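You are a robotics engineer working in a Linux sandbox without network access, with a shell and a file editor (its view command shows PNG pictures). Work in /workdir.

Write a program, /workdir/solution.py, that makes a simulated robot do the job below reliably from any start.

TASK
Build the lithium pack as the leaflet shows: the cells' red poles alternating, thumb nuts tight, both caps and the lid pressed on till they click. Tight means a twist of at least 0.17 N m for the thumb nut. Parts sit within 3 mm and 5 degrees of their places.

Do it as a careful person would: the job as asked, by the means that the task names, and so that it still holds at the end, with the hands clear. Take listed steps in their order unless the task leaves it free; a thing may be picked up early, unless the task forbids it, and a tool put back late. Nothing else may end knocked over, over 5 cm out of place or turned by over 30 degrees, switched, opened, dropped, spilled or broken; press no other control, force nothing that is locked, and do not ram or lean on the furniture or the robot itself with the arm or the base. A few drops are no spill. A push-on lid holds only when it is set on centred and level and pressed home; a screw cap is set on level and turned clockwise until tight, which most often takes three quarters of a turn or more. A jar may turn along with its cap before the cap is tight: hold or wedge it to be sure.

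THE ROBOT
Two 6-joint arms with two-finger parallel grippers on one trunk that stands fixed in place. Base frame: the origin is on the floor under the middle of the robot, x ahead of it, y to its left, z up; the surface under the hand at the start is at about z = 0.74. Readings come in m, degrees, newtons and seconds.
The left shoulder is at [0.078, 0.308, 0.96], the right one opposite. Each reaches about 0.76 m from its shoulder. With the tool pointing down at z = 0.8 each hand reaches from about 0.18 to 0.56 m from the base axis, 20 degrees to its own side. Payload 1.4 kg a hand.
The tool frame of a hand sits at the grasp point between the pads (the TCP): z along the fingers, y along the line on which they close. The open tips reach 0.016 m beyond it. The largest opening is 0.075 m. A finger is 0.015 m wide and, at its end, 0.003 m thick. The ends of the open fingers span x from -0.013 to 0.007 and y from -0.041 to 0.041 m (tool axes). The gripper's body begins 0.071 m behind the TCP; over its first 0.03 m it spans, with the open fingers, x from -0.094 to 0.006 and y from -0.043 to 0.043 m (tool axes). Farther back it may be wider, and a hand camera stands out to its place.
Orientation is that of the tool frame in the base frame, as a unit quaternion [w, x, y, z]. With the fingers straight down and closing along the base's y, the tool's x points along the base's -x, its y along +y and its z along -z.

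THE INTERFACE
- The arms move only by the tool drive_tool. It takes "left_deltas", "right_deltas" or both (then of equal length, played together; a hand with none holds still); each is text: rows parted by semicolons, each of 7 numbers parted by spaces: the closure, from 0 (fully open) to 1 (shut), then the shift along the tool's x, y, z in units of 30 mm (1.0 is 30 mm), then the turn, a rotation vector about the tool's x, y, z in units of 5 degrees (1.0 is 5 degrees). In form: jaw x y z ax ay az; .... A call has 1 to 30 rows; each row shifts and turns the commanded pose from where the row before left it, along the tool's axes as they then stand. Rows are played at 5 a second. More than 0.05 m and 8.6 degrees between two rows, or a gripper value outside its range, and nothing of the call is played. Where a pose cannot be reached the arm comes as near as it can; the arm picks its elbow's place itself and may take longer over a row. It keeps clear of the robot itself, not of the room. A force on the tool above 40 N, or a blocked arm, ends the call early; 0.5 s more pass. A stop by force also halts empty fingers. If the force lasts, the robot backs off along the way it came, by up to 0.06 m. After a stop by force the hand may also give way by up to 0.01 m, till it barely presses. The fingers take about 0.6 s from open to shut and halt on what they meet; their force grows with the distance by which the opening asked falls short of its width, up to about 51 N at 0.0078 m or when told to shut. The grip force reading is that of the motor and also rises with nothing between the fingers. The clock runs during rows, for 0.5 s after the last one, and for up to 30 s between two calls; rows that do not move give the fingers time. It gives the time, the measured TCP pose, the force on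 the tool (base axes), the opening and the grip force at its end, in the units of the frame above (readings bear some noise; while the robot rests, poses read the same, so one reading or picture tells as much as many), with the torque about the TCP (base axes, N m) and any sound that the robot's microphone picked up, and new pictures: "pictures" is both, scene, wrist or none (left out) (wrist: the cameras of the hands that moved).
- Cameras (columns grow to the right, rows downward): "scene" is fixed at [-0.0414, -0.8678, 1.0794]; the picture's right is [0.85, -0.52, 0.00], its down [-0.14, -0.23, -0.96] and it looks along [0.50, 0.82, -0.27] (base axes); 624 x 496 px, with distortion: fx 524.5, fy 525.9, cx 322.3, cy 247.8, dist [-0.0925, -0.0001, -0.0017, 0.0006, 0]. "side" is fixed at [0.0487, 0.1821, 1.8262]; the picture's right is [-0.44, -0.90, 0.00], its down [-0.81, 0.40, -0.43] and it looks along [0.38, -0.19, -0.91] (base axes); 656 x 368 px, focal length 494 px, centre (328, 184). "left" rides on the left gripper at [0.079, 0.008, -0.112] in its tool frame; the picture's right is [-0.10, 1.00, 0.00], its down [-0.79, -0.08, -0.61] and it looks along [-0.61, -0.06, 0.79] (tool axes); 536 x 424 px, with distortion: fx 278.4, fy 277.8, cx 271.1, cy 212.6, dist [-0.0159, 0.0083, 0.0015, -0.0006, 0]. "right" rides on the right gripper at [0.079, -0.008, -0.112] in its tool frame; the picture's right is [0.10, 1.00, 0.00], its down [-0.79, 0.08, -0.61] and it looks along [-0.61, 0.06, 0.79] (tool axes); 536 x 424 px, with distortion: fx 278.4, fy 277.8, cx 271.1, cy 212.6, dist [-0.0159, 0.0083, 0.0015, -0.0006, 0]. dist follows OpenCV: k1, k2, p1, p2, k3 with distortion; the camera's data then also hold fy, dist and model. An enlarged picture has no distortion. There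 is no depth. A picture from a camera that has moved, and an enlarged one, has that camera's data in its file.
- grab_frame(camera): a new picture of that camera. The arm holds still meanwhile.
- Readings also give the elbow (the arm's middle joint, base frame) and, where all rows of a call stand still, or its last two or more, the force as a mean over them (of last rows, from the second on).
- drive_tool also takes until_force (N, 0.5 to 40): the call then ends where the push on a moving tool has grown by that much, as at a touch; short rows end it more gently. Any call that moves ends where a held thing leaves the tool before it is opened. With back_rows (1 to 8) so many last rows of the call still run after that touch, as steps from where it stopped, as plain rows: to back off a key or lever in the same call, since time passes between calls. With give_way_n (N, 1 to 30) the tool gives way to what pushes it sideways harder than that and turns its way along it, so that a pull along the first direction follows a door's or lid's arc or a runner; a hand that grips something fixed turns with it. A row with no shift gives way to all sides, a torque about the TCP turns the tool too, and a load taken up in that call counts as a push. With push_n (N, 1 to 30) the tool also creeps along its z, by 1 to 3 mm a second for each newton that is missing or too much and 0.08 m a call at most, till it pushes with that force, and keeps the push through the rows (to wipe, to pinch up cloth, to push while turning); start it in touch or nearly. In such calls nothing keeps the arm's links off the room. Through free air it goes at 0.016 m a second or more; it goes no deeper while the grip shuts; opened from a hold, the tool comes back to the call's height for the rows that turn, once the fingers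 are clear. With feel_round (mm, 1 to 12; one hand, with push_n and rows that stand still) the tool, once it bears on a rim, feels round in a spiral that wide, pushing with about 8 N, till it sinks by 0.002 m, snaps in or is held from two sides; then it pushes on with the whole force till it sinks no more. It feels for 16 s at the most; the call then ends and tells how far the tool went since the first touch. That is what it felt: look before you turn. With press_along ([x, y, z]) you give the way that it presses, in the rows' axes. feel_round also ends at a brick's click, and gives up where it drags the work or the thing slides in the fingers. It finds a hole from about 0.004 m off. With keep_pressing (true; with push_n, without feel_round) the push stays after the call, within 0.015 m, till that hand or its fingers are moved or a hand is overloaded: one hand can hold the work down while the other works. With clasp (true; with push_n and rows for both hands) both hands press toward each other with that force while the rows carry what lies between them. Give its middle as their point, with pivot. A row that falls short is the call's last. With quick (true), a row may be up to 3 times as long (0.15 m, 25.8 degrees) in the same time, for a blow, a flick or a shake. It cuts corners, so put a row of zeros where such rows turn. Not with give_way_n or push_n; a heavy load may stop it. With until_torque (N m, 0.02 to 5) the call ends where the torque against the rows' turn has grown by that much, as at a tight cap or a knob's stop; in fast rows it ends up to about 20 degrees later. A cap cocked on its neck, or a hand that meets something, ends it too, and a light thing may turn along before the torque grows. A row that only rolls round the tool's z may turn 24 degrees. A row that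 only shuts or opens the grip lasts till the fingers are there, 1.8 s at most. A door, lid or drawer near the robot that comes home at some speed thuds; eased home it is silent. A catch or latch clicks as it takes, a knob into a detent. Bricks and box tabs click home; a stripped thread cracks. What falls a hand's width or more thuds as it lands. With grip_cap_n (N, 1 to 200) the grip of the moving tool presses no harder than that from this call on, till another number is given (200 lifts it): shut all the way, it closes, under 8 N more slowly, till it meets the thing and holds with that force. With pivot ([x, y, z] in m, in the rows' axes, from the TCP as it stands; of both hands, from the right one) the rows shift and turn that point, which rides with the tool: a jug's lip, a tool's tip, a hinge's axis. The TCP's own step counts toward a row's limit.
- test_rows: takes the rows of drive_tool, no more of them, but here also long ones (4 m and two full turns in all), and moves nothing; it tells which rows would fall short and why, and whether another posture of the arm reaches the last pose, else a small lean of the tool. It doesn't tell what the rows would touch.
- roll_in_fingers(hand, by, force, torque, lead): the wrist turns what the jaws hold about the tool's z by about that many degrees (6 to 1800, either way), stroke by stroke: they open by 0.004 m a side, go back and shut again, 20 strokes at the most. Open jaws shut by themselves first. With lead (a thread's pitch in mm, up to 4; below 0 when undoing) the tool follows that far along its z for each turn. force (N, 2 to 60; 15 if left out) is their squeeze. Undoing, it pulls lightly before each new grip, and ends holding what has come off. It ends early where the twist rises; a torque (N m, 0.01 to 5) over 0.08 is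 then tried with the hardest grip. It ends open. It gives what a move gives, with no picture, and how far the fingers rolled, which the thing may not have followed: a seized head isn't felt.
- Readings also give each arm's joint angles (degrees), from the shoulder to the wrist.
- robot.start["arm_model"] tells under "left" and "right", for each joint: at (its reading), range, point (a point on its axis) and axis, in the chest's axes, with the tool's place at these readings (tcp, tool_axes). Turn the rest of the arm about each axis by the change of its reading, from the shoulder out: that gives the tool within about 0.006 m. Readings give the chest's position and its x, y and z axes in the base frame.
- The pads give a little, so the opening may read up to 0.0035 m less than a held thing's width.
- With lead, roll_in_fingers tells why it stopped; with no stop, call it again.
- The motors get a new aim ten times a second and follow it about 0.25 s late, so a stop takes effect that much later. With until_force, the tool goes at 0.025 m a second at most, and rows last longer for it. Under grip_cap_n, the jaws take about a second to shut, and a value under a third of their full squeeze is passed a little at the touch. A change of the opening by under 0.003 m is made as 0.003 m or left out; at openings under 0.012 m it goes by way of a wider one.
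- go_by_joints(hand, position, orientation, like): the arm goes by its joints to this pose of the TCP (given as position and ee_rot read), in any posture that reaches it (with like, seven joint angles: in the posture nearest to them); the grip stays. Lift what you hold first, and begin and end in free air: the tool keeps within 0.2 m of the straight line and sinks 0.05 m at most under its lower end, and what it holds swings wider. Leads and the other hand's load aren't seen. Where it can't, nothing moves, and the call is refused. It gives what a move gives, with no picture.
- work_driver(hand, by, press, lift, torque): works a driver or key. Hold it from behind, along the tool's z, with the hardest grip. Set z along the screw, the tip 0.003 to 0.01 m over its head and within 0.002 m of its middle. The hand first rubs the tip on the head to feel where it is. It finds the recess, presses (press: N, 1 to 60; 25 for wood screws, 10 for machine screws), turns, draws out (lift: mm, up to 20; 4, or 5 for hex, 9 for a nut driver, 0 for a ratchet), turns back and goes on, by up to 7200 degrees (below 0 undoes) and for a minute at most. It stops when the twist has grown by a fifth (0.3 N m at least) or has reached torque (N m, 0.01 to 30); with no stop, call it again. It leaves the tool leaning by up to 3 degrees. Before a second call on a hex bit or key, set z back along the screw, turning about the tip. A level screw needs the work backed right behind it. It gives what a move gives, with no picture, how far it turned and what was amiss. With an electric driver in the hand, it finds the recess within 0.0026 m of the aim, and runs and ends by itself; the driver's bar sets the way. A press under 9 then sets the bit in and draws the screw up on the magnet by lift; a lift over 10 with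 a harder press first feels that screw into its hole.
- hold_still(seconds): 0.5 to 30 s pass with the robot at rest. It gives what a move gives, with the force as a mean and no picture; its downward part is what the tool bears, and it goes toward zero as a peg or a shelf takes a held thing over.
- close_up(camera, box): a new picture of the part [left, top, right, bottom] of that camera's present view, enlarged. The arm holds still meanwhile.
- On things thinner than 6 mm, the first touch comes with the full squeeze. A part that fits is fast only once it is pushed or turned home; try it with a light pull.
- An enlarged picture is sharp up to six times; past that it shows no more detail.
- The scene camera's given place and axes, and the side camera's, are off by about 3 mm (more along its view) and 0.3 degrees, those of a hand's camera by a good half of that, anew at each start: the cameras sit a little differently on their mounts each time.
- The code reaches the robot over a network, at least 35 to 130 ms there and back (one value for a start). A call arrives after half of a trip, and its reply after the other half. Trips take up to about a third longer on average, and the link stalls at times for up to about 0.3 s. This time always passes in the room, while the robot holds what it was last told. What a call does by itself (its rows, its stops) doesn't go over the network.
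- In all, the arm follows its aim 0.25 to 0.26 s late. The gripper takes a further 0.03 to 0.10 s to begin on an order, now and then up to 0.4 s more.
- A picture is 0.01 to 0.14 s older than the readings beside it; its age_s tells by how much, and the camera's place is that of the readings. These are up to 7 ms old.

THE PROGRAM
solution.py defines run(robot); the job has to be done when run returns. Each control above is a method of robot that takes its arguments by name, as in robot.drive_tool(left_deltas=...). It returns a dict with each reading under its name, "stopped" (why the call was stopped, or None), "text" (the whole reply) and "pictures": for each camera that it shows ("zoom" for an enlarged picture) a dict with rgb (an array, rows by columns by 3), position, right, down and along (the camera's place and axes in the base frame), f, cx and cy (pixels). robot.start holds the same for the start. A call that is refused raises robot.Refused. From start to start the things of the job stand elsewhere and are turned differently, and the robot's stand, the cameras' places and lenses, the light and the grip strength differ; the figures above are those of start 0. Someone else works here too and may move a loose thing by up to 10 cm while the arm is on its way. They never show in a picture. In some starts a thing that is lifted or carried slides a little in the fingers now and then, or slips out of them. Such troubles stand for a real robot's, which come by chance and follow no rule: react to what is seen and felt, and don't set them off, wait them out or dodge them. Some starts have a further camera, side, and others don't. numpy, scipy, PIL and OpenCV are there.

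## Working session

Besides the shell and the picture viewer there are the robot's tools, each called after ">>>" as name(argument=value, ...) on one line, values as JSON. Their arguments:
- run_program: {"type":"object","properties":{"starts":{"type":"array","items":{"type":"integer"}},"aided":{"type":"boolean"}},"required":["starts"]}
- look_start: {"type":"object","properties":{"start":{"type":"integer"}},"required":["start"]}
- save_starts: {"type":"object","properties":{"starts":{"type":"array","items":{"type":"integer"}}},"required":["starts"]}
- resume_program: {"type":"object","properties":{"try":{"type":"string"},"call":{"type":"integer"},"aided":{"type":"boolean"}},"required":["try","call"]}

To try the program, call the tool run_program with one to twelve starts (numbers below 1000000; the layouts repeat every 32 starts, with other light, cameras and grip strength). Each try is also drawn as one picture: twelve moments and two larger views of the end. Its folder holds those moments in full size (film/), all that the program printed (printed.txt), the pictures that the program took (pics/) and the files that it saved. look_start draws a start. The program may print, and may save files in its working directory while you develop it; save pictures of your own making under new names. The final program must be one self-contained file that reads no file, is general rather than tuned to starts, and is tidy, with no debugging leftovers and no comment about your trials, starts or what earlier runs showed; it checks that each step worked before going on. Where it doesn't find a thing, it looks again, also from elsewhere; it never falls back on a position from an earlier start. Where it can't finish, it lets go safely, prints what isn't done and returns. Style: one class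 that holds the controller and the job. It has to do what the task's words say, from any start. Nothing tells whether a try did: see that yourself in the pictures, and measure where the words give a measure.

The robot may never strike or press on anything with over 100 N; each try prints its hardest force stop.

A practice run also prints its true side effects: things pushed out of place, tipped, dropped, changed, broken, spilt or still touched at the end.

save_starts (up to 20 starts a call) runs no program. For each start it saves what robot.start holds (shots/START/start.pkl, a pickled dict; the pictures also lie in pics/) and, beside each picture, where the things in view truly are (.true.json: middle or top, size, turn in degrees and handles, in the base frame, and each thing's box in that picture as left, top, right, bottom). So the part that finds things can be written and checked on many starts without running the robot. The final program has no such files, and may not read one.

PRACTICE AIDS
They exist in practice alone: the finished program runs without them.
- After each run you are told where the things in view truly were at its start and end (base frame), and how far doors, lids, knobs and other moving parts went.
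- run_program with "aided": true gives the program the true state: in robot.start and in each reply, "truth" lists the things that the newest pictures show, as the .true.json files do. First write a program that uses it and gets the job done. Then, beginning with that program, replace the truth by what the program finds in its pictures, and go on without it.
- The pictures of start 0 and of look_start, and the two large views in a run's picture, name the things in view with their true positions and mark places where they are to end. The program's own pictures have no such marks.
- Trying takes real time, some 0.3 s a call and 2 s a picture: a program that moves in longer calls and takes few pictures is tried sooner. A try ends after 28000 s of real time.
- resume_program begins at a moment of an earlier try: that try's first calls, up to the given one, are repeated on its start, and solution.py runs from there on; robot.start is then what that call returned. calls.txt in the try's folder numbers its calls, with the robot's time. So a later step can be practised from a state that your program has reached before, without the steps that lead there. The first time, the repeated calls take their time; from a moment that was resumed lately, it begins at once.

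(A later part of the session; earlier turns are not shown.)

View /workdir/runs/002_start0/pics/001_zoom.png

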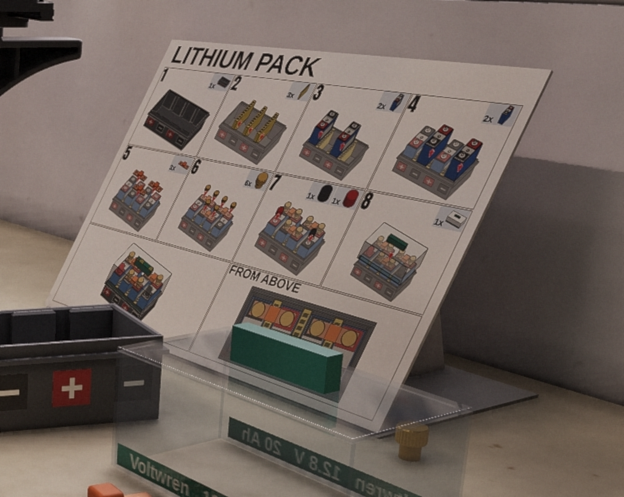

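View /workdir/runs/002_start0/pics/002_zoom.png

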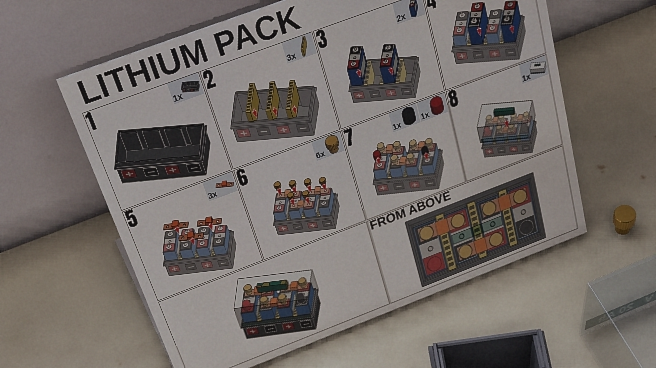

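View /workdir/runs/002_start0/pics/005_zoom.png

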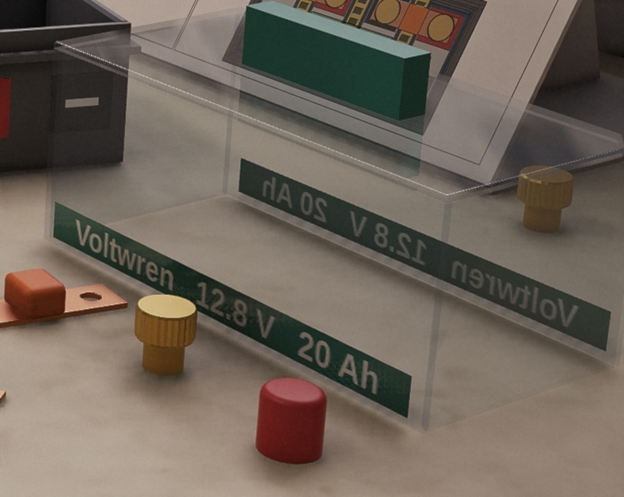

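View /workdir/runs/002_start0/pics/006_zoom.png

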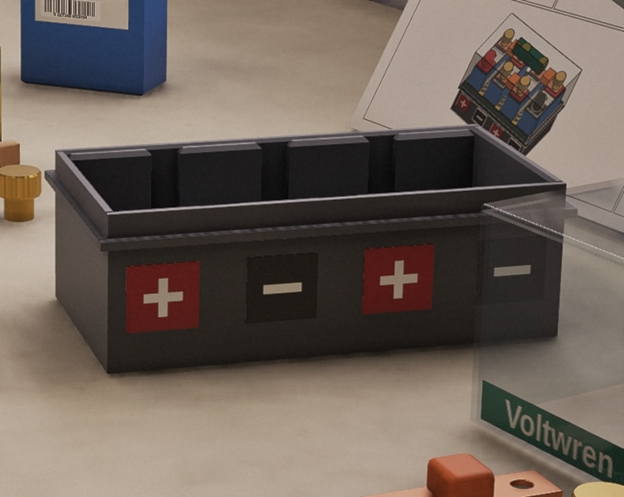

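View /workdir/runs/002_start0/pics/007_zoom.png

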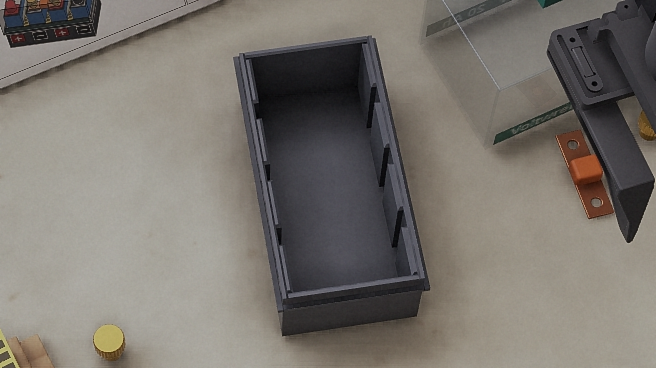

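View /workdir/runs/002_start0/pics/008_zoom.png

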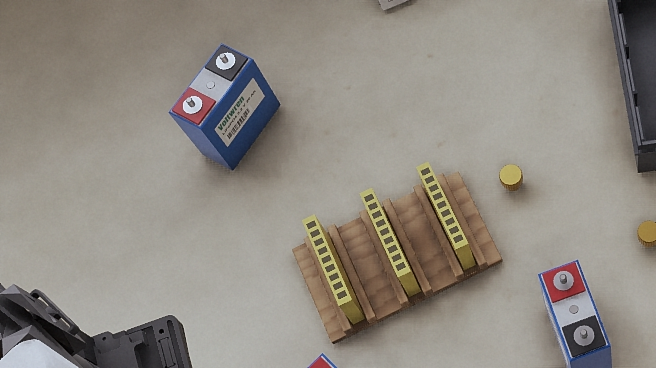

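View /workdir/runs/002_start0/film.png

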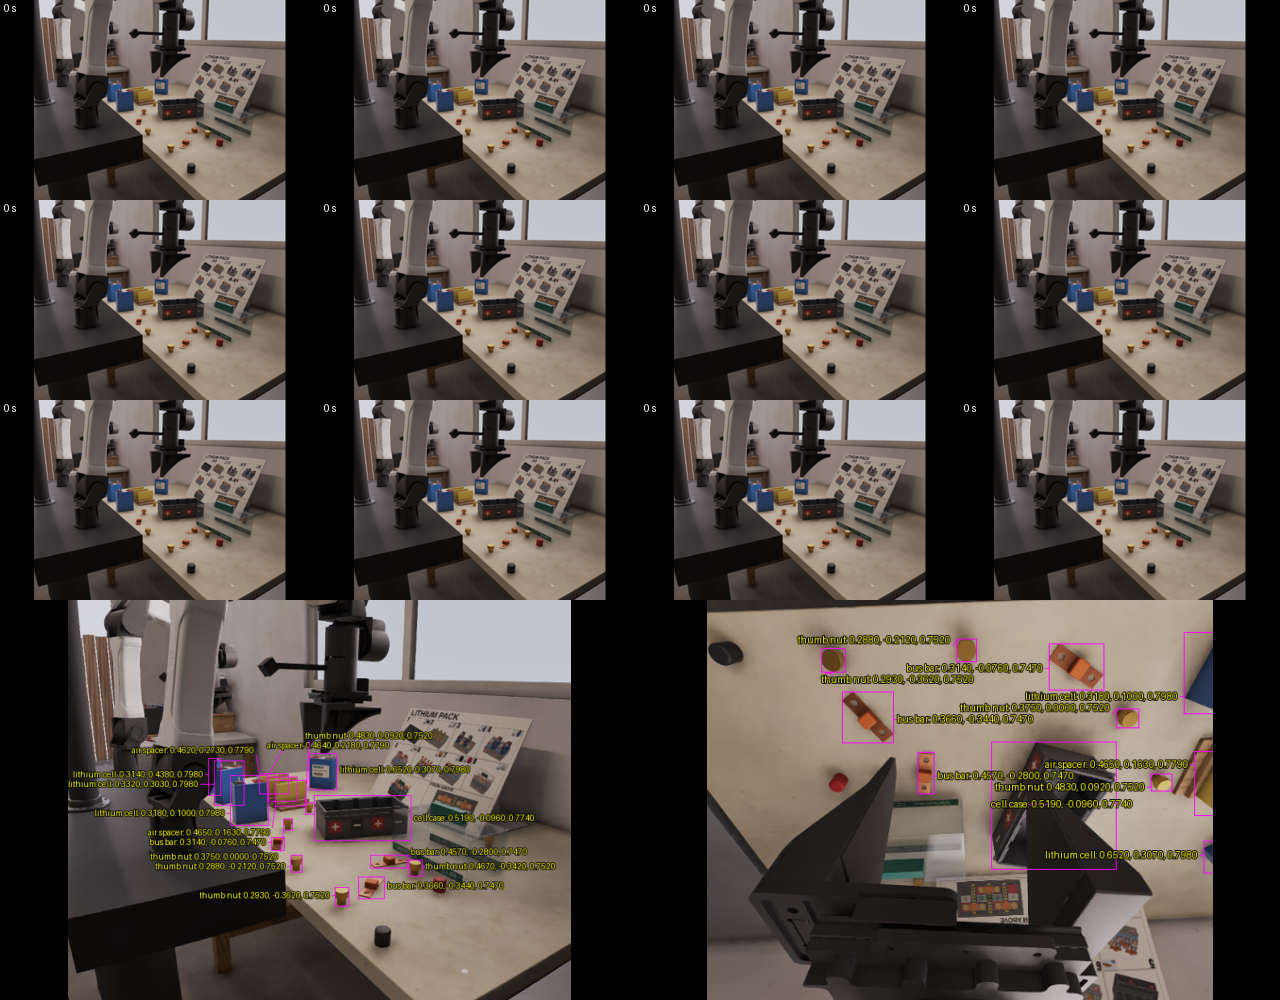

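```bash
cd /workdir; cat > mont.py <<'E'
import sys
from PIL import Image, ImageDraw
def mont(files,out,cols=2,scale=1.0,labels=True):
    ims=[Image.open(f).convert('RGB') for f in files]
    w=int(max(i.width for i in ims)*scale);h=int(max(i.height for i in ims)*scale)
    rows=(len(ims)+cols-1)//cols
    M=Image.new('RGB',(w*cols,h*rows))
    for k,i in enumerate(ims):
        i=i.resize((int(i.width*scale),int(i.height*scale)),Image.LANCZOS)
        if labels: ImageDraw.Draw(i).text((3,3),'/'.join(files[k].split('/')[-3:]),fill=(0,255,0))
        M.paste(i,((k%cols)*w,(k//cols)*h))
    M.save(out)
if __name__=='__main__':
    mont(sys.argv[4:],sys.argv[1],int(sys.argv[2]),float(sys.argv[3]))
E
mkdir -p tmp; python3 mont.py tmp/a.png 3 1 $(for i in 1 2 3 4 5 6 7 8 9 10 11 12; do echo shots/$i/pics/000_side.png; done); python3 mont.py tmp/b.png 4 0.8 $(for i in 1 2 3 4 5 6 7 8 9 10 11 12; do echo shots/$i/pics/000_scene.png; done)
python3 - <<'E'
import pickle,json
for i in range(16):
    s=pickle.load(open(f'/workdir/shots/{i}/start.pkl','rb'))
    print(i,list(s['pictures']),s['left_position'],s['right_position'],s['chest position'],s['pictures']['scene']['position'],s['pictures']['left']['f'],s['pictures']['left']['rgb'].shape)
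    t=json.load(open(f'/workdir/shots/{i}/pics/000_scene.true.json'))['things']
    print('   ',[(x['name'][-6:],x['centre'][:2],x['yaw']) for x in t], t[0]['foot_top_z'])
E
```

```text
0 ['scene', 'right', 'left', 'side'] [0.2894, 0.4212, 0.9776] [0.3238, -0.2251, 0.9791] [-0.0, -0.0001, 0.96] [-0.0414 -0.8678  1.0794] 278.4 (424, 536, 3)
    [('l case', [0.519, -0.096], -17.0), ('m cell', [0.314, 0.438], 137.0), ('m cell', [0.318, 0.1], 85.0), ('m cell', [0.332, 0.303], 111.0), ('m cell', [0.652, 0.307], -144.0), ('spacer', [0.462, 0.273], -89.0), ('spacer', [0.464, 0.218], -89.0), ('spacer', [0.465, 0.163], -89.0), ('us bar', [0.314, -0.076], -120.0), ('us bar', [0.366, -0.344], -146.0), ('us bar', [0.457, -0.28], 169.0), ('mb nut', [0.483, 0.092], 167.0), ('mb nut', [0.467, -0.342], 57.0), ('mb nut', [0.293, -0.362], 134.0), ('mb nut', [0.375, 0.0], 110.0), ('mb nut', [0.288, -0.212], -7.0)] [0.74, 0.808]
1 ['scene', 'right', 'left', 'side'] [0.2955, 0.409, 0.9785] [0.3314, -0.2161, 0.9796] [0.0001, 0.0, 0.96] [ 0.1725 -0.8731  1.2802] 278.4 (424, 536, 3)
    [('l case', [0.284, 0.125], 180.0), ('m cell', [0.244, -0.002], -102.0), ('m cell', [0.223, 0.246], 171.0), ('m cell', [0.285, 0.439], 52.0), ('m cell', [0.461, 0.119], -127.0), ('spacer', [0.491, 0.404], -111.0), ('spacer', [0.471, 0.352], -111.0), ('spacer', [0.452, 0.301], -111.0), ('us bar', [0.286, -0.232], 93.0), ('us bar', [0.214, -0.129], 112.0), ('us bar', [0.225, -0.386], 169.0), ('mb nut', [0.527, -0.006], -96.0), ('mb nut', [0.52, -0.209], 101.0), ('mb nut', [0.281, -0.308], 80.0), ('mb nut', [0.386, 0.026], -173.0), ('mb nut', [0.455, -0.104], 110.0)] [0.74, 0.808]
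2 ['scene', 'right', 'left', 'side'] [0.2796, 0.4339, 0.9775] [0.2937, -0.1598, 0.9792] [-0.0, 0.0002, 0.96] [-0.0502  0.8489  1.253 ] 278.4 (424, 536, 3)
    [('l case', [0.459, 0.048], -89.0), ('m cell', [0.325, 0.456], -109.0), ('m cell', [0.405, 0.311], -118.0), ('m cell', [0.32, 0.29], -168.0), ('m cell', [0.303, 0.156], -16.0), ('spacer', [0.542, 0.364], -100.0), ('spacer', [0.532, 0.31], -100.0), ('spacer', [0.523, 0.256], -100.0), ('us bar', [0.405, -0.21], 25.0), ('us bar', [0.307, -0.228], 3.0), ('us bar', [0.297, -0.401], 33.0), ('mb nut', [0.607, 0.076], 154.0), ('mb nut', [0.417, -0.276], -150.0), ('mb nut', [0.557, 0.13], -137.0), ('mb nut', [0.441, -0.117], -164.0), ('mb nut', [0.373, -0.098], 178.0)] [0.74, 0.808]
3 ['scene', 'right', 'left', 'side'] [0.2947, 0.1569, 0.9782] [0.3008, -0.1412, 0.9776] [-0.0, -0.0, 0.96] [ 0.2313 -0.9839  1.1829] 278.4 (424, 536, 3)
    [('l case', [0.521, 0.017], -100.0), ('m cell', [0.541, 0.179], -66.0), ('m cell', [0.36, 0.255], 103.0), ('m cell', [0.543, 0.476], -39.0), ('m cell', [0.372, 0.405], -161.0), ('spacer', [0.529, 0.381], -85.0), ('spacer', [0.533, 0.326], -85.0), ('spacer', [0.538, 0.271], -85.0), ('us bar', [0.343, -0.092], -27.0), ('us bar', [0.419, -0.515], -129.0), ('us bar', [0.293, -0.396], -170.0), ('mb nut', [0.419, 0.167], 12.0), ('mb nut', [0.487, -0.164], -9.0), ('mb nut', [0.439, -0.19], 100.0), ('mb nut', [0.291, -0.267], -121.0), ('mb nut', [0.639, -0.216], 49.0)] [0.74, 0.808]
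4 ['scene', 'right', 'left', 'side'] [0.3009, 0.2531, 0.9785] [0.2655, -0.0645, 0.9797] [0.0, -0.0, 0.9602] [-0.0778 -0.818   1.2663] 278.4 (424, 536, 3)
    [('l case', [0.34, 0.124], 70.0), ('m cell', [0.457, 0.495], -79.0), ('m cell', [0.308, 0.318], 81.0), ('m cell', [0.206, 0.313], 17.0), ('m cell', [0.233, 0.504], -110.0), ('spacer', [0.508, 0.409], -91.0), ('spacer', [0.507, 0.354], -91.0), ('spacer', [0.506, 0.299], -91.0), ('us bar', [0.342, -0.136], 106.0), ('us bar', [0.274, -0.342], 121.0), ('us bar', [0.206, -0.175], 94.0), ('mb nut', [0.236, -0.11], 97.0), ('mb nut', [0.291, -0.202], 111.0), ('mb nut', [0.362, -0.039], -112.0), ('mb nut', [0.269, -0.043], -66.0), ('mb nut', [0.183, -0.047], -47.0)] [0.74, 0.808]
5 ['scene', 'right', 'left', 'side'] [0.316, 0.1051, 0.9797] [0.3214, -0.2287, 1.0231] [-0.0002, 0.0001, 0.9599] [-0.1841 -0.8887  1.1575] 278.4 (424, 536, 3)
    [('l case', [0.55, -0.065], 81.0), ('m cell', [0.368, 0.01], -133.0), ('m cell', [0.376, 0.119], 175.0), ('m cell', [0.553, 0.365], 60.0), ('m cell', [0.483, 0.255], 30.0), ('spacer', [0.698, 0.24], -106.0), ('spacer', [0.684, 0.187], -106.0), ('spacer', [0.669, 0.134], -106.0), ('us bar', [0.357, -0.219], -133.0), ('us bar', [0.352, -0.107], 140.0), ('us bar', [0.362, -0.519], 42.0), ('mb nut', [0.485, -0.379], 116.0), ('mb nut', [0.438, -0.068], -70.0), ('mb nut', [0.407, -0.311], 123.0), ('mb nut', [0.622, -0.207], 54.0), ('mb nut', [0.338, -0.341], -139.0)] [0.74, 0.808]
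6 ['scene', 'right', 'left', 'side'] [0.2362, 0.4951, 1.0078] [0.2815, -0.4292, 0.9762] [-0.0001, -0.0, 0.96] [-0.2649 -0.5612  1.1995] 278.4 (424, 536, 3)
    [('l case', [0.389, 0.156], 178.0), ('m cell', [0.529, 0.55], -70.0), ('m cell', [0.359, 0.263], -75.0), ('m cell', [0.424, 0.556], -70.0), ('m cell', [0.379, 0.394], 105.0), ('spacer', [0.598, 0.387], -111.0), ('spacer', [0.579, 0.336], -111.0), ('spacer', [0.56, 0.284], -111.0), ('us bar', [0.651, -0.027], -100.0), ('us bar', [0.438, 0.013], -112.0), ('us bar', [0.338, -0.321], 93.0), ('mb nut', [0.542, 0.077], 153.0), ('mb nut', [0.572, -0.297], 121.0), ('mb nut', [0.533, -0.005], -163.0), ('mb nut', [0.329, -0.004], -15.0), ('mb nut', [0.353, -0.244], -6.0)] [0.74, 0.808]
7 ['scene', 'right', 'left', 'side'] [0.2541, 0.0988, 1.0068] [0.3154, -0.1102, 0.9789] [-0.0, 0.0001, 0.9599] [ 0.0565 -1.2543  1.1632] 278.4 (424, 536, 3)
    [('l case', [0.513, -0.045], -8.0), ('m cell', [0.327, 0.13], 41.0), ('m cell', [0.463, 0.106], -127.0), ('m cell', [0.382, 0.237], -113.0), ('m cell', [0.408, 0.492], -135.0), ('spacer', [0.517, 0.317], -79.0), ('spacer', [0.527, 0.263], -79.0), ('spacer', [0.537, 0.209], -79.0), ('us bar', [0.314, -0.213], 89.0), ('us bar', [0.596, -0.191], -104.0), ('us bar', [0.302, -0.317], -103.0), ('mb nut', [0.393, -0.375], -161.0), ('mb nut', [0.304, 0.012], 11.0), ('mb nut', [0.377, -0.087], -97.0), ('mb nut', [0.361, -0.304], 121.0), ('mb nut', [0.373, -0.449], -79.0)] [0.74, 0.808]
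8 ['scene', 'right', 'left', 'side'] [0.2844, 0.4293, 0.978] [0.2748, -0.1898, 1.0227] [0.0, 0.0, 0.9602] [-0.1925 -1.0762  1.394 ] 278.4 (424, 536, 3)
    [('l case', [0.548, -0.013], -94.0), ('m cell', [0.359, -0.016], -138.0), ('m cell', [0.478, 0.143], 82.0), ('m cell', [0.65, 0.11], 177.0), ('m cell', [0.449, 0.28], -13.0), ('spacer', [0.611, 0.33], -60.0), ('spacer', [0.638, 0.282], -60.0), ('spacer', [0.665, 0.234], -60.0), ('us bar', [0.438, -0.058], -108.0), ('us bar', [0.405, -0.32], 13.0), ('us bar', [0.49, -0.317], -94.0), ('mb nut', [0.45, 0.027], -140.0), ('mb nut', [0.41, -0.427], -103.0), ('mb nut', [0.347, -0.408], 150.0), ('mb nut', [0.688, -0.085], -50.0), ('mb nut', [0.352, -0.188], 92.0)] [0.74, 0.808]
9 ['scene', 'right', 'left', 'side'] [0.245, 0.4817, 0.9781] [0.276, -0.4418, 0.9764] [0.0001, 0.0001, 0.9601] [-0.0722 -0.8087  1.1717] 278.4 (424, 536, 3)
    [('l case', [0.399, 0.124], -81.0), ('m cell', [0.363, 0.319], 130.0), ('m cell', [0.252, -0.026], 174.0), ('m cell', [0.347, 0.455], 101.0), ('m cell', [0.543, 0.214], 49.0), ('spacer', [0.482, 0.438], -63.0), ('spacer', [0.507, 0.389], -63.0), ('spacer', [0.532, 0.34], -63.0), ('us bar', [0.555, -0.021], 93.0), ('us bar', [0.278, -0.457], -2.0), ('us bar', [0.497, -0.445], 170.0), ('mb nut', [0.455, -0.107], 15.0), ('mb nut', [0.56, 0.095], -85.0), ('mb nut', [0.354, -0.149], -102.0), ('mb nut', [0.3, -0.127], -1.0), ('mb nut', [0.39, -0.34], 2.0)] [0.74, 0.808]
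10 ['scene', 'right', 'left', 'side'] [0.2638, 0.0697, 1.0195] [0.3158, -0.2377, 0.9783] [0.0002, -0.0002, 0.9601] [ 0.1282 -1.2671  1.2793] 278.4 (424, 536, 3)
    [('l case', [0.39, -0.025], -93.0), ('m cell', [0.294, 0.143], 141.0), ('m cell', [0.219, 0.249], 29.0), ('m cell', [0.357, 0.402], -86.0), ('m cell', [0.245, 0.399], 131.0), ('spacer', [0.426, 0.254], -70.0), ('spacer', [0.445, 0.202], -70.0), ('spacer', [0.464, 0.151], -70.0), ('us bar', [0.328, -0.313], -120.0), ('us bar', [0.294, -0.39], 18.0), ('us bar', [0.211, -0.189], -156.0), ('mb nut', [0.488, -0.035], 95.0), ('mb nut', [0.272, -0.059], 49.0), ('mb nut', [0.243, 0.0], -105.0), ('mb nut', [0.215, -0.127], 165.0), ('mb nut', [0.216, -0.465], -109.0)] [0.74, 0.808]
11 ['scene', 'right', 'left', 'side'] [0.3147, 0.3481, 0.9736] [0.3068, -0.2993, 0.9742] [0.0003, 0.0, 0.96] [0.7287 0.7266 1.3473] 278.4 (424, 536, 3)
    [('l case', [0.404, -0.115], -116.0), ('m cell', [0.198, 0.176], 159.0), ('m cell', [0.295, 0.229], -17.0), ('m cell', [0.399, 0.351], -59.0), ('m cell', [0.258, 0.072], 135.0), ('spacer', [0.442, 0.258], -101.0), ('spacer', [0.432, 0.204], -101.0), ('spacer', [0.422, 0.15], -101.0), ('us bar', [0.31, -0.413], -177.0), ('us bar', [0.355, -0.562], 67.0), ('us bar', [0.24, -0.546], 105.0), ('mb nut', [0.348, 0.06], -61.0), ('mb nut', [0.293, -0.617], 25.0), ('mb nut', [0.398, -0.276], 64.0), ('mb nut', [0.207, -0.192], -143.0), ('mb nut', [0.228, -0.261], -84.0)] [0.74, 0.808]
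12 ['scene', 'right', 'left', 'side'] [0.2826, 0.4309, 0.9787] [0.3207, -0.2276, 0.9794] [0.0001, 0.0001, 0.9601] [0.2742 0.9377 1.1579] 278.4 (424, 536, 3)
    [('l case', [0.463, 0.06], 131.0), ('m cell', [0.592, 0.318], 3.0), ('m cell', [0.31, 0.305], -24.0), ('m cell', [0.29, 0.419], -163.0), ('m cell', [0.288, 0.151], 1.0), ('spacer', [0.46, 0.383], -69.0), ('spacer', [0.479, 0.331], -69.0), ('spacer', [0.499, 0.28], -69.0), ('us bar', [0.35, -0.302], 3.0), ('us bar', [0.529, -0.429], -37.0), ('us bar', [0.352, -0.374], 104.0), ('mb nut', [0.27, 0.007], -127.0), ('mb nut', [0.445, -0.169], -47.0), ('mb nut', [0.242, 0.072], -41.0), ('mb nut', [0.254, -0.427], -160.0), ('mb nut', [0.26, -0.241], -177.0)] [0.74, 0.808]
13 ['scene', 'right', 'left', 'side'] [0.3023, 0.3928, 0.9766] [0.3175, -0.2349, 0.9795] [-0.0001, -0.0001, 0.96] [-0.1063 -0.9473  1.1202] 278.4 (424, 536, 3)
    [('l case', [0.531, -0.104], 173.0), ('m cell', [0.43, 0.08], -66.0), ('m cell', [0.396, 0.244], -24.0), ('m cell', [0.423, 0.457], 42.0), ('m cell', [0.32, 0.074], 92.0), ('spacer', [0.612, 0.286], -93.0), ('spacer', [0.609, 0.231], -93.0), ('spacer', [0.606, 0.176], -93.0), ('us bar', [0.315, -0.157], 44.0), ('us bar', [0.386, -0.408], 44.0), ('us bar', [0.428, -0.581], -30.0), ('mb nut', [0.37, -0.042], -178.0), ('mb nut', [0.361, -0.322], 59.0), ('mb nut', [0.439, -0.524], 65.0), ('mb nut', [0.391, -0.12], -66.0), ('mb nut', [0.282, -0.282], 62.0)] [0.74, 0.808]
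14 ['scene', 'right', 'left', 'side'] [0.2963, 0.4005, 0.9985] [0.301, -0.2548, 1.0088] [0.0, 0.0002, 0.9601] [-0.0151 -0.9098  1.1132] 278.4 (424, 536, 3)
    [('l case', [0.472, 0.033], 115.0), ('m cell', [0.441, 0.443], 0.0), ('m cell', [0.262, 0.43], -146.0), ('m cell', [0.365, 0.24], 62.0), ('m cell', [0.335, 0.138], 162.0), ('spacer', [0.495, 0.328], -79.0), ('spacer', [0.505, 0.274], -79.0), ('spacer', [0.516, 0.22], -79.0), ('us bar', [0.403, -0.347], -125.0), ('us bar', [0.341, -0.137], -16.0), ('us bar', [0.268, -0.422], 83.0), ('mb nut', [0.25, -0.184], 144.0), ('mb nut', [0.559, -0.113], 85.0), ('mb nut', [0.579, -0.17], -9.0), ('mb nut', [0.393, -0.266], 20.0), ('mb nut', [0.434, -0.189], -32.0)] [0.74, 0.808]
15 ['scene', 'right', 'left', 'side'] [0.2927, 0.4157, 0.977] [0.2839, -0.1766, 1.0221] [-0.0001, -0.0002, 0.9599] [ 0.1064 -0.8958  1.1834] 278.4 (424, 536, 3)
    [('l case', [0.507, 0.024], 60.0), ('m cell', [0.435, 0.284], -175.0), ('m cell', [0.496, 0.188], 78.0), ('m cell', [0.373, 0.425], 75.0), ('m cell', [0.367, 0.183], -12.0), ('spacer', [0.632, 0.393], -107.0), ('spacer', [0.616, 0.34], -107.0), ('spacer', [0.599, 0.288], -107.0), ('us bar', [0.36, -0.172], 25.0), ('us bar', [0.439, -0.364], 142.0), ('us bar', [0.631, -0.164], 83.0), ('mb nut', [0.36, -0.004], 58.0), ('mb nut', [0.591, -0.439], -97.0), ('mb nut', [0.496, -0.162], 40.0), ('mb nut', [0.643, -0.086], 75.0), ('mb nut', [0.376, 0.046], 149.0)] [0.74, 0.808]
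```

View /workdir/tmp/a.png

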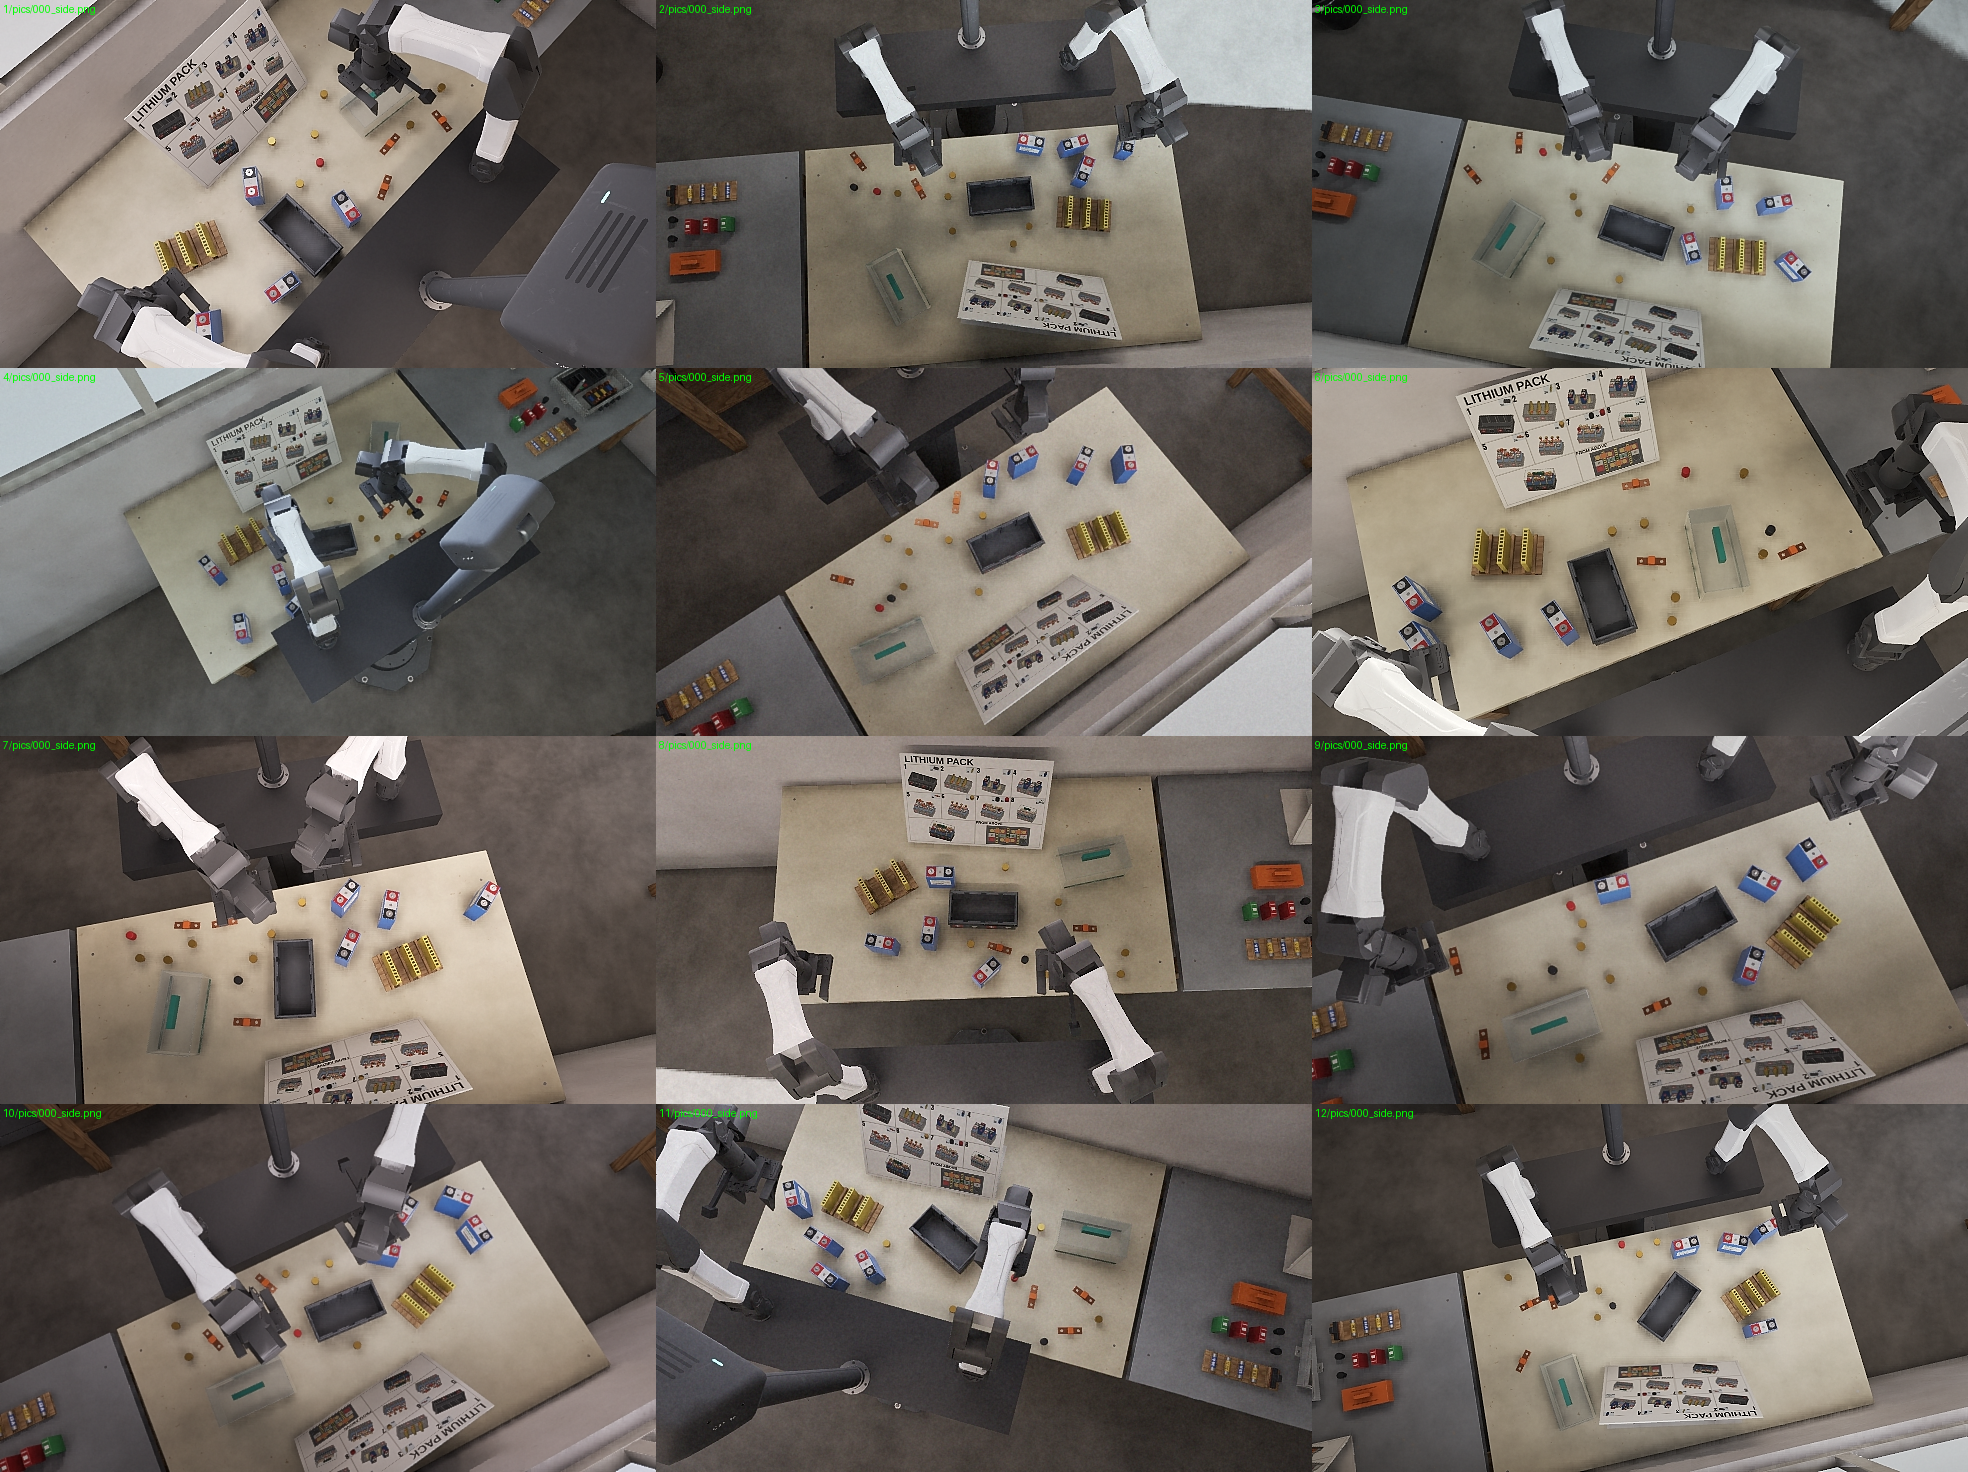

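View /workdir/tmp/b.png

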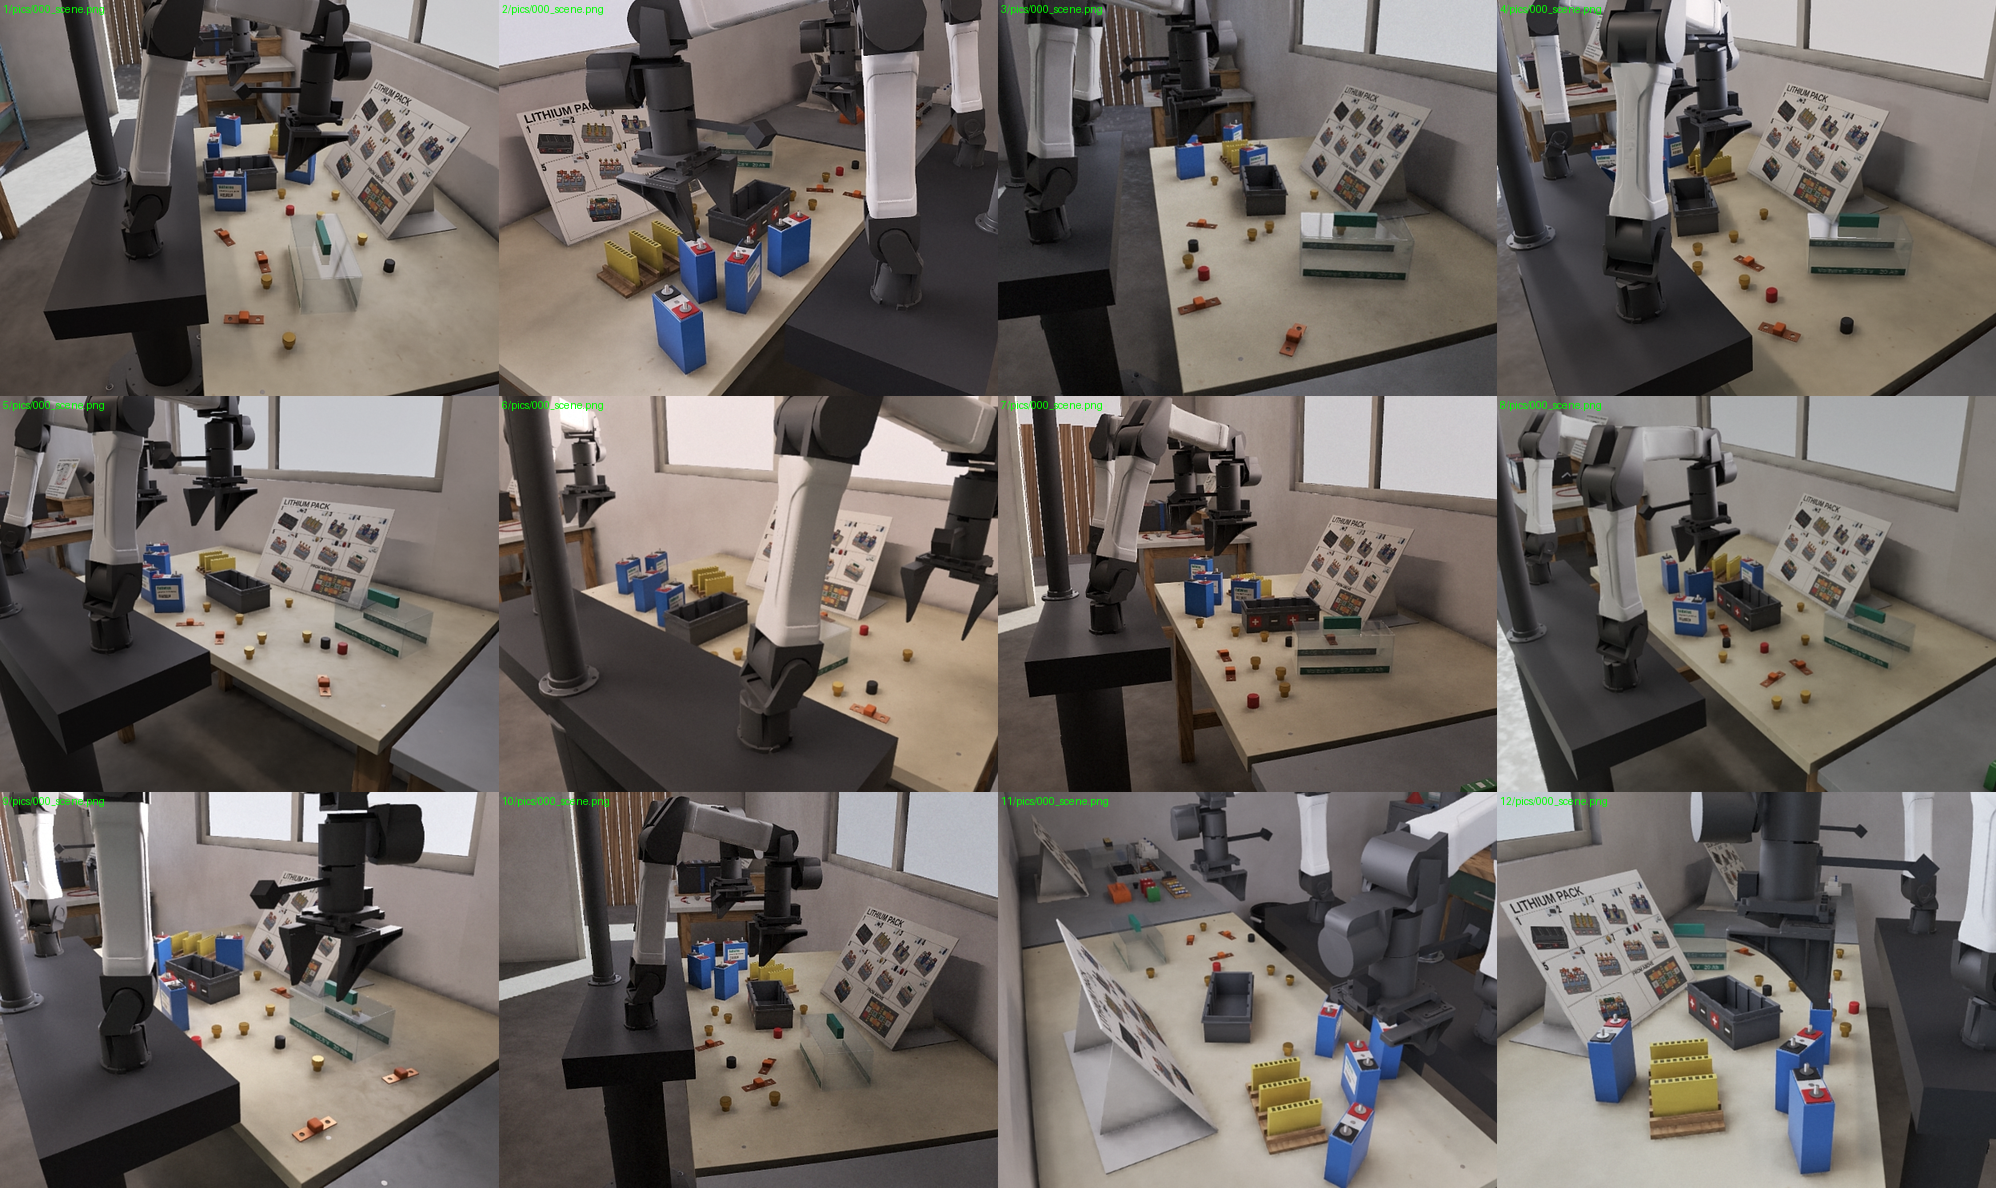

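```bash
cd /workdir; cat > kin.py <<'E'
import numpy as np
from scipy.spatial.transform import Rotation as Rot
J=[0,1,3,4,5,6]
def rot(v): return Rot.from_rotvec(v).as_matrix()
def rz(a): return rot([0,0,a])
def ry(a): return rot([0,a,0])
def rx(a): return rot([a,0,0])
def T(R=None,p=None):
    M=np.eye(4)
    if R is not None: M[:3,:3]=R
    if p is not None: M[:3,3]=p
    return M
def inv(M): return T(M[:3,:3].T,-M[:3,:3].T@M[:3,3])
def rv(R): return Rot.from_matrix(R).as_rotvec()
def q2R(q): return Rot.from_quat([q[1],q[2],q[3],q[0]]).as_matrix()
def R2q(R):
    q=Rot.from_matrix(R).as_quat(); return [q[3],q[0],q[1],q[2]]
DOWN=np.diag([-1.,1,-1])
class Arm:
    def __init__(s,start,hand):
        m=start['arm_model'][hand]
        c=np.array(start['chest position'])
        s.at=np.radians(np.array(m['at'])[J]); s.rng=np.radians(np.array(m['range'])[J])
        s.pt=np.array(m['point'])[J]+c; s.ax=np.array(m['axis'])[J]; s.ax/=np.linalg.norm(s.ax,axis=1)[:,None]
        U,_,V=np.linalg.svd(np.array(m['tool_axes']).T)
        s.M=T(U@V,np.array(m['tcp'])+c)
    def fk(s,q,full=False):
        G=np.eye(4); P=[];A=[]
        for i in range(6):
            P.append(G[:3,:3]@s.pt[i]+G[:3,3]);A.append(G[:3,:3]@s.ax[i])
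            R=rot(s.ax[i]*(q[i]-s.at[i])); G=G@T(R,s.pt[i]-R@s.pt[i])
        G=G@s.M
        return (G,np.array(P),np.array(A)) if full else G
    def ik(s,G,q0=None,it=60):
        q=s.at.copy() if q0 is None else q0.copy()
        for k in range(it):
            F,P,A=s.fk(q,True)
            e=np.r_[G[:3,3]-F[:3,3],0.2*rv(G[:3,:3]@F[:3,:3].T)]
            if np.linalg.norm(e)<1e-5: break
            Jm=np.vstack([np.cross(A,F[:3,3]-P).T,0.2*A.T])
            dq=np.linalg.solve(Jm.T@Jm+1e-5*np.eye(6),Jm.T@e)
            dq*=min(1,0.4/np.abs(dq).max())
            q=np.clip(q+dq,s.rng[:,0],s.rng[:,1])
        return q,np.linalg.norm(e)
E
python3 - <<'E'
import pickle,numpy as np
from kin import *
np.set_printoptions(precision=4,suppress=True)
s=pickle.load(open('shots/0/start.pkl','rb'))
for h in('left','right'):
    a=Arm(s,h)
    F,P,A=a.fk(np.radians([0,0,90,90,90,0]),True)
    print(P,A,F)
a=Arm(s,'left')
for tilt in (0,15,30,45,60):
  for z in (0.75,0.8,0.85,0.9,0.95,1.0,1.05):
    ok=[]
    for r in np.arange(0.05,0.8,0.005):
        q,e=a.ik(T(ry(-np.radians(tilt))@DOWN,[0.06+r,0.3,z]),np.radians([0,40,80,50,90,0]),30)
        if e<1e-3: ok.append(r)
    print(tilt,z,(round(min(ok),3),round(max(ok),3)) if ok else None,end='; ')
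  print()
E
cat > solution.py <<'E'
import numpy as np, pickle, os, sys, time
def run(robot):
    print(os.getcwd(), os.listdir('.'), os.path.exists('/workdir/kin.py'), os.cpu_count(), sys.path)
    t=time.time()
    def d(**k):
        t=time.time()
        r=robot.drive_tool(**k)
        print(k,'real',round(time.time()-t,2)); print('\n'.join(l for l in r['text'].split('\n') if not l.startswith(('right','chest'))), [k for k in r if not k.startswith(('left','right'))]); return r
    d(left_deltas='0 0 0 0 0 0 0')
    d(left_deltas='0 -1 0 0 0 0 0;0 -1 0 0 0 0 0;0 -1 0 0 0 0 0')
    d(left_deltas='0 0 0 0 0 0 0;0 0 0 0 0 0 0')
    d(left_deltas='0 1 0 0 0 0 0;0 1 0 0 0 0 0;0 1 0 0 0 0 0')
    d(left_deltas='0 0 0 0 0 0 0;0 0 0 0 0 0 0')
    for i in range(8):
        r=robot.drive_tool(left_deltas='0 0 0.0333 0 0 0 0'); print(r['left_position'],r['left_ee_rot'],r['left_joint angles'])
    for i in range(8):
        r=robot.drive_tool(left_deltas='0 0 -0.0333 0 0 0 0'); print(r['left_position'],r['left_ee_rot'],r['left_joint angles'])
    for i in range(8):
        r=robot.drive_tool(left_deltas='0 0 0 -0.0333 0 0 0'); print(r['left_position'],r['left_ee_rot'],r['left_joint angles'])
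    for i in range(8):
        r=robot.drive_tool(left_deltas='0 0 0 0.0333 0 0 0'); print(r['left_position'],r['left_ee_rot'],r['left_joint angles'])
    print(robot.test_rows(left_deltas='0 -5 0 0 0 0 0;0 -5 0 0 0 0 0;0 -5 0 0 0 0 0'))
    t=time.time();r=robot.go_by_joints(hand='left',position=[0.35,0.3,0.97],orientation=[0,0,1,0]);print(r['text'],time.time()-t)
    t=time.time();r=robot.grab_frame(camera='left');print(r['text'],list(r),time.time()-t)
    t=time.time();r=robot.close_up(camera='left',box=[200,100,330,230]);print(r['text'],list(r),time.time()-t)
    t=time.time();r=robot.hold_still(seconds=10);print(r['text'],list(r),time.time()-t)
    d(left_deltas='1 0 0 0 0 0 0',pictures='wrist')
E
```

```text
[[0.06   0.2999 0.9191]
 [0.08   0.2999 0.96  ]
 [0.08   0.2999 1.224 ]
 [0.325  0.2999 1.2841]
 [0.3645 0.2999 1.21  ]
 [0.3249 0.2999 1.1747]] [[ 0.  0. -1.]
 [-0.  1.  0.]
 [-0.  1. -0.]
 [-0.  1. -0.]
 [ 1.  0.  0.]
 [-0.  0.  1.]] [[-1.     -0.      0.0001  0.2809]
 [-0.      1.     -0.      0.2999]
 [-0.0001 -0.     -1.      1.0437]
 [ 0.      0.      0.      1.    ]]
[[ 0.06   -0.3001  0.9191]
 [ 0.08   -0.3001  0.96  ]
 [ 0.0799 -0.3001  1.224 ]
 [ 0.325  -0.3001  1.284 ]
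 [ 0.3645 -0.3001  1.2101]
 [ 0.325  -0.3001  1.1747]] [[ 0.      0.      1.    ]
 [-0.      1.      0.    ]
 [-0.      1.      0.    ]
 [-0.      1.      0.    ]
 [-1.     -0.     -0.0002]
 [ 0.0001 -0.     -1.    ]] [[-1.     -0.      0.0001  0.2811]
 [-0.      1.     -0.     -0.3001]
 [-0.0001 -0.     -1.      1.0437]
 [ 0.      0.      0.      1.    ]]
0 0.75 (np.float64(0.055), np.float64(0.49)); 0 0.8 (np.float64(0.05), np.float64(0.485)); 0 0.85 (np.float64(0.05), np.float64(0.47)); 0 0.9 (np.float64(0.05), np.float64(0.45)); 0 0.95 (np.float64(0.05), np.float64(0.415)); 0 1.0 (np.float64(0.09), np.float64(0.355)); 0 1.05 None; 
15 0.75 (np.float64(0.12), np.float64(0.555)); 15 0.8 (np.float64(0.055), np.float64(0.55)); 15 0.85 (np.float64(0.05), np.float64(0.535)); 15 0.9 (np.float64(0.05), np.float64(0.52)); 15 0.95 (np.float64(0.05), np.float64(0.5)); 15 1.0 (np.float64(0.065), np.float64(0.465)); 15 1.05 (np.float64(0.12), np.float64(0.41)); 
30 0.75 (np.float64(0.185), np.float64(0.615)); 30 0.8 (np.float64(0.15), np.float64(0.61)); 30 0.85 (np.float64(0.065), np.float64(0.605)); 30 0.9 (np.float64(0.05), np.float64(0.59)); 30 0.95 (np.float64(0.05), np.float64(0.57)); 30 1.0 (np.float64(0.05), np.float64(0.54)); 30 1.05 (np.float64(0.075), np.float64(0.505)); 
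45 0.75 (np.float64(0.245), np.float64(0.675)); 45 0.8 (np.float64(0.235), np.float64(0.67)); 45 0.85 (np.float64(0.135), np.float64(0.665)); 45 0.9 (np.float64(0.11), np.float64(0.655)); 45 0.95 (np.float64(0.07), np.float64(0.635)); 45 1.0 (np.float64(0.05), np.float64(0.615)); 45 1.05 (np.float64(0.05), np.float64(0.585)); 
60 0.75 (np.float64(0.325), np.float64(0.72)); 60 0.8 (np.float64(0.295), np.float64(0.72)); 60 0.85 (np.float64(0.28), np.float64(0.72)); 60 0.9 (np.float64(0.18), np.float64(0.71)); 60 0.95 (np.float64(0.155), np.float64(0.7)); 60 1.0 (np.float64(0.11), np.float64(0.68)); 60 1.05 (np.float64(0.05), np.float64(0.655)); 
```

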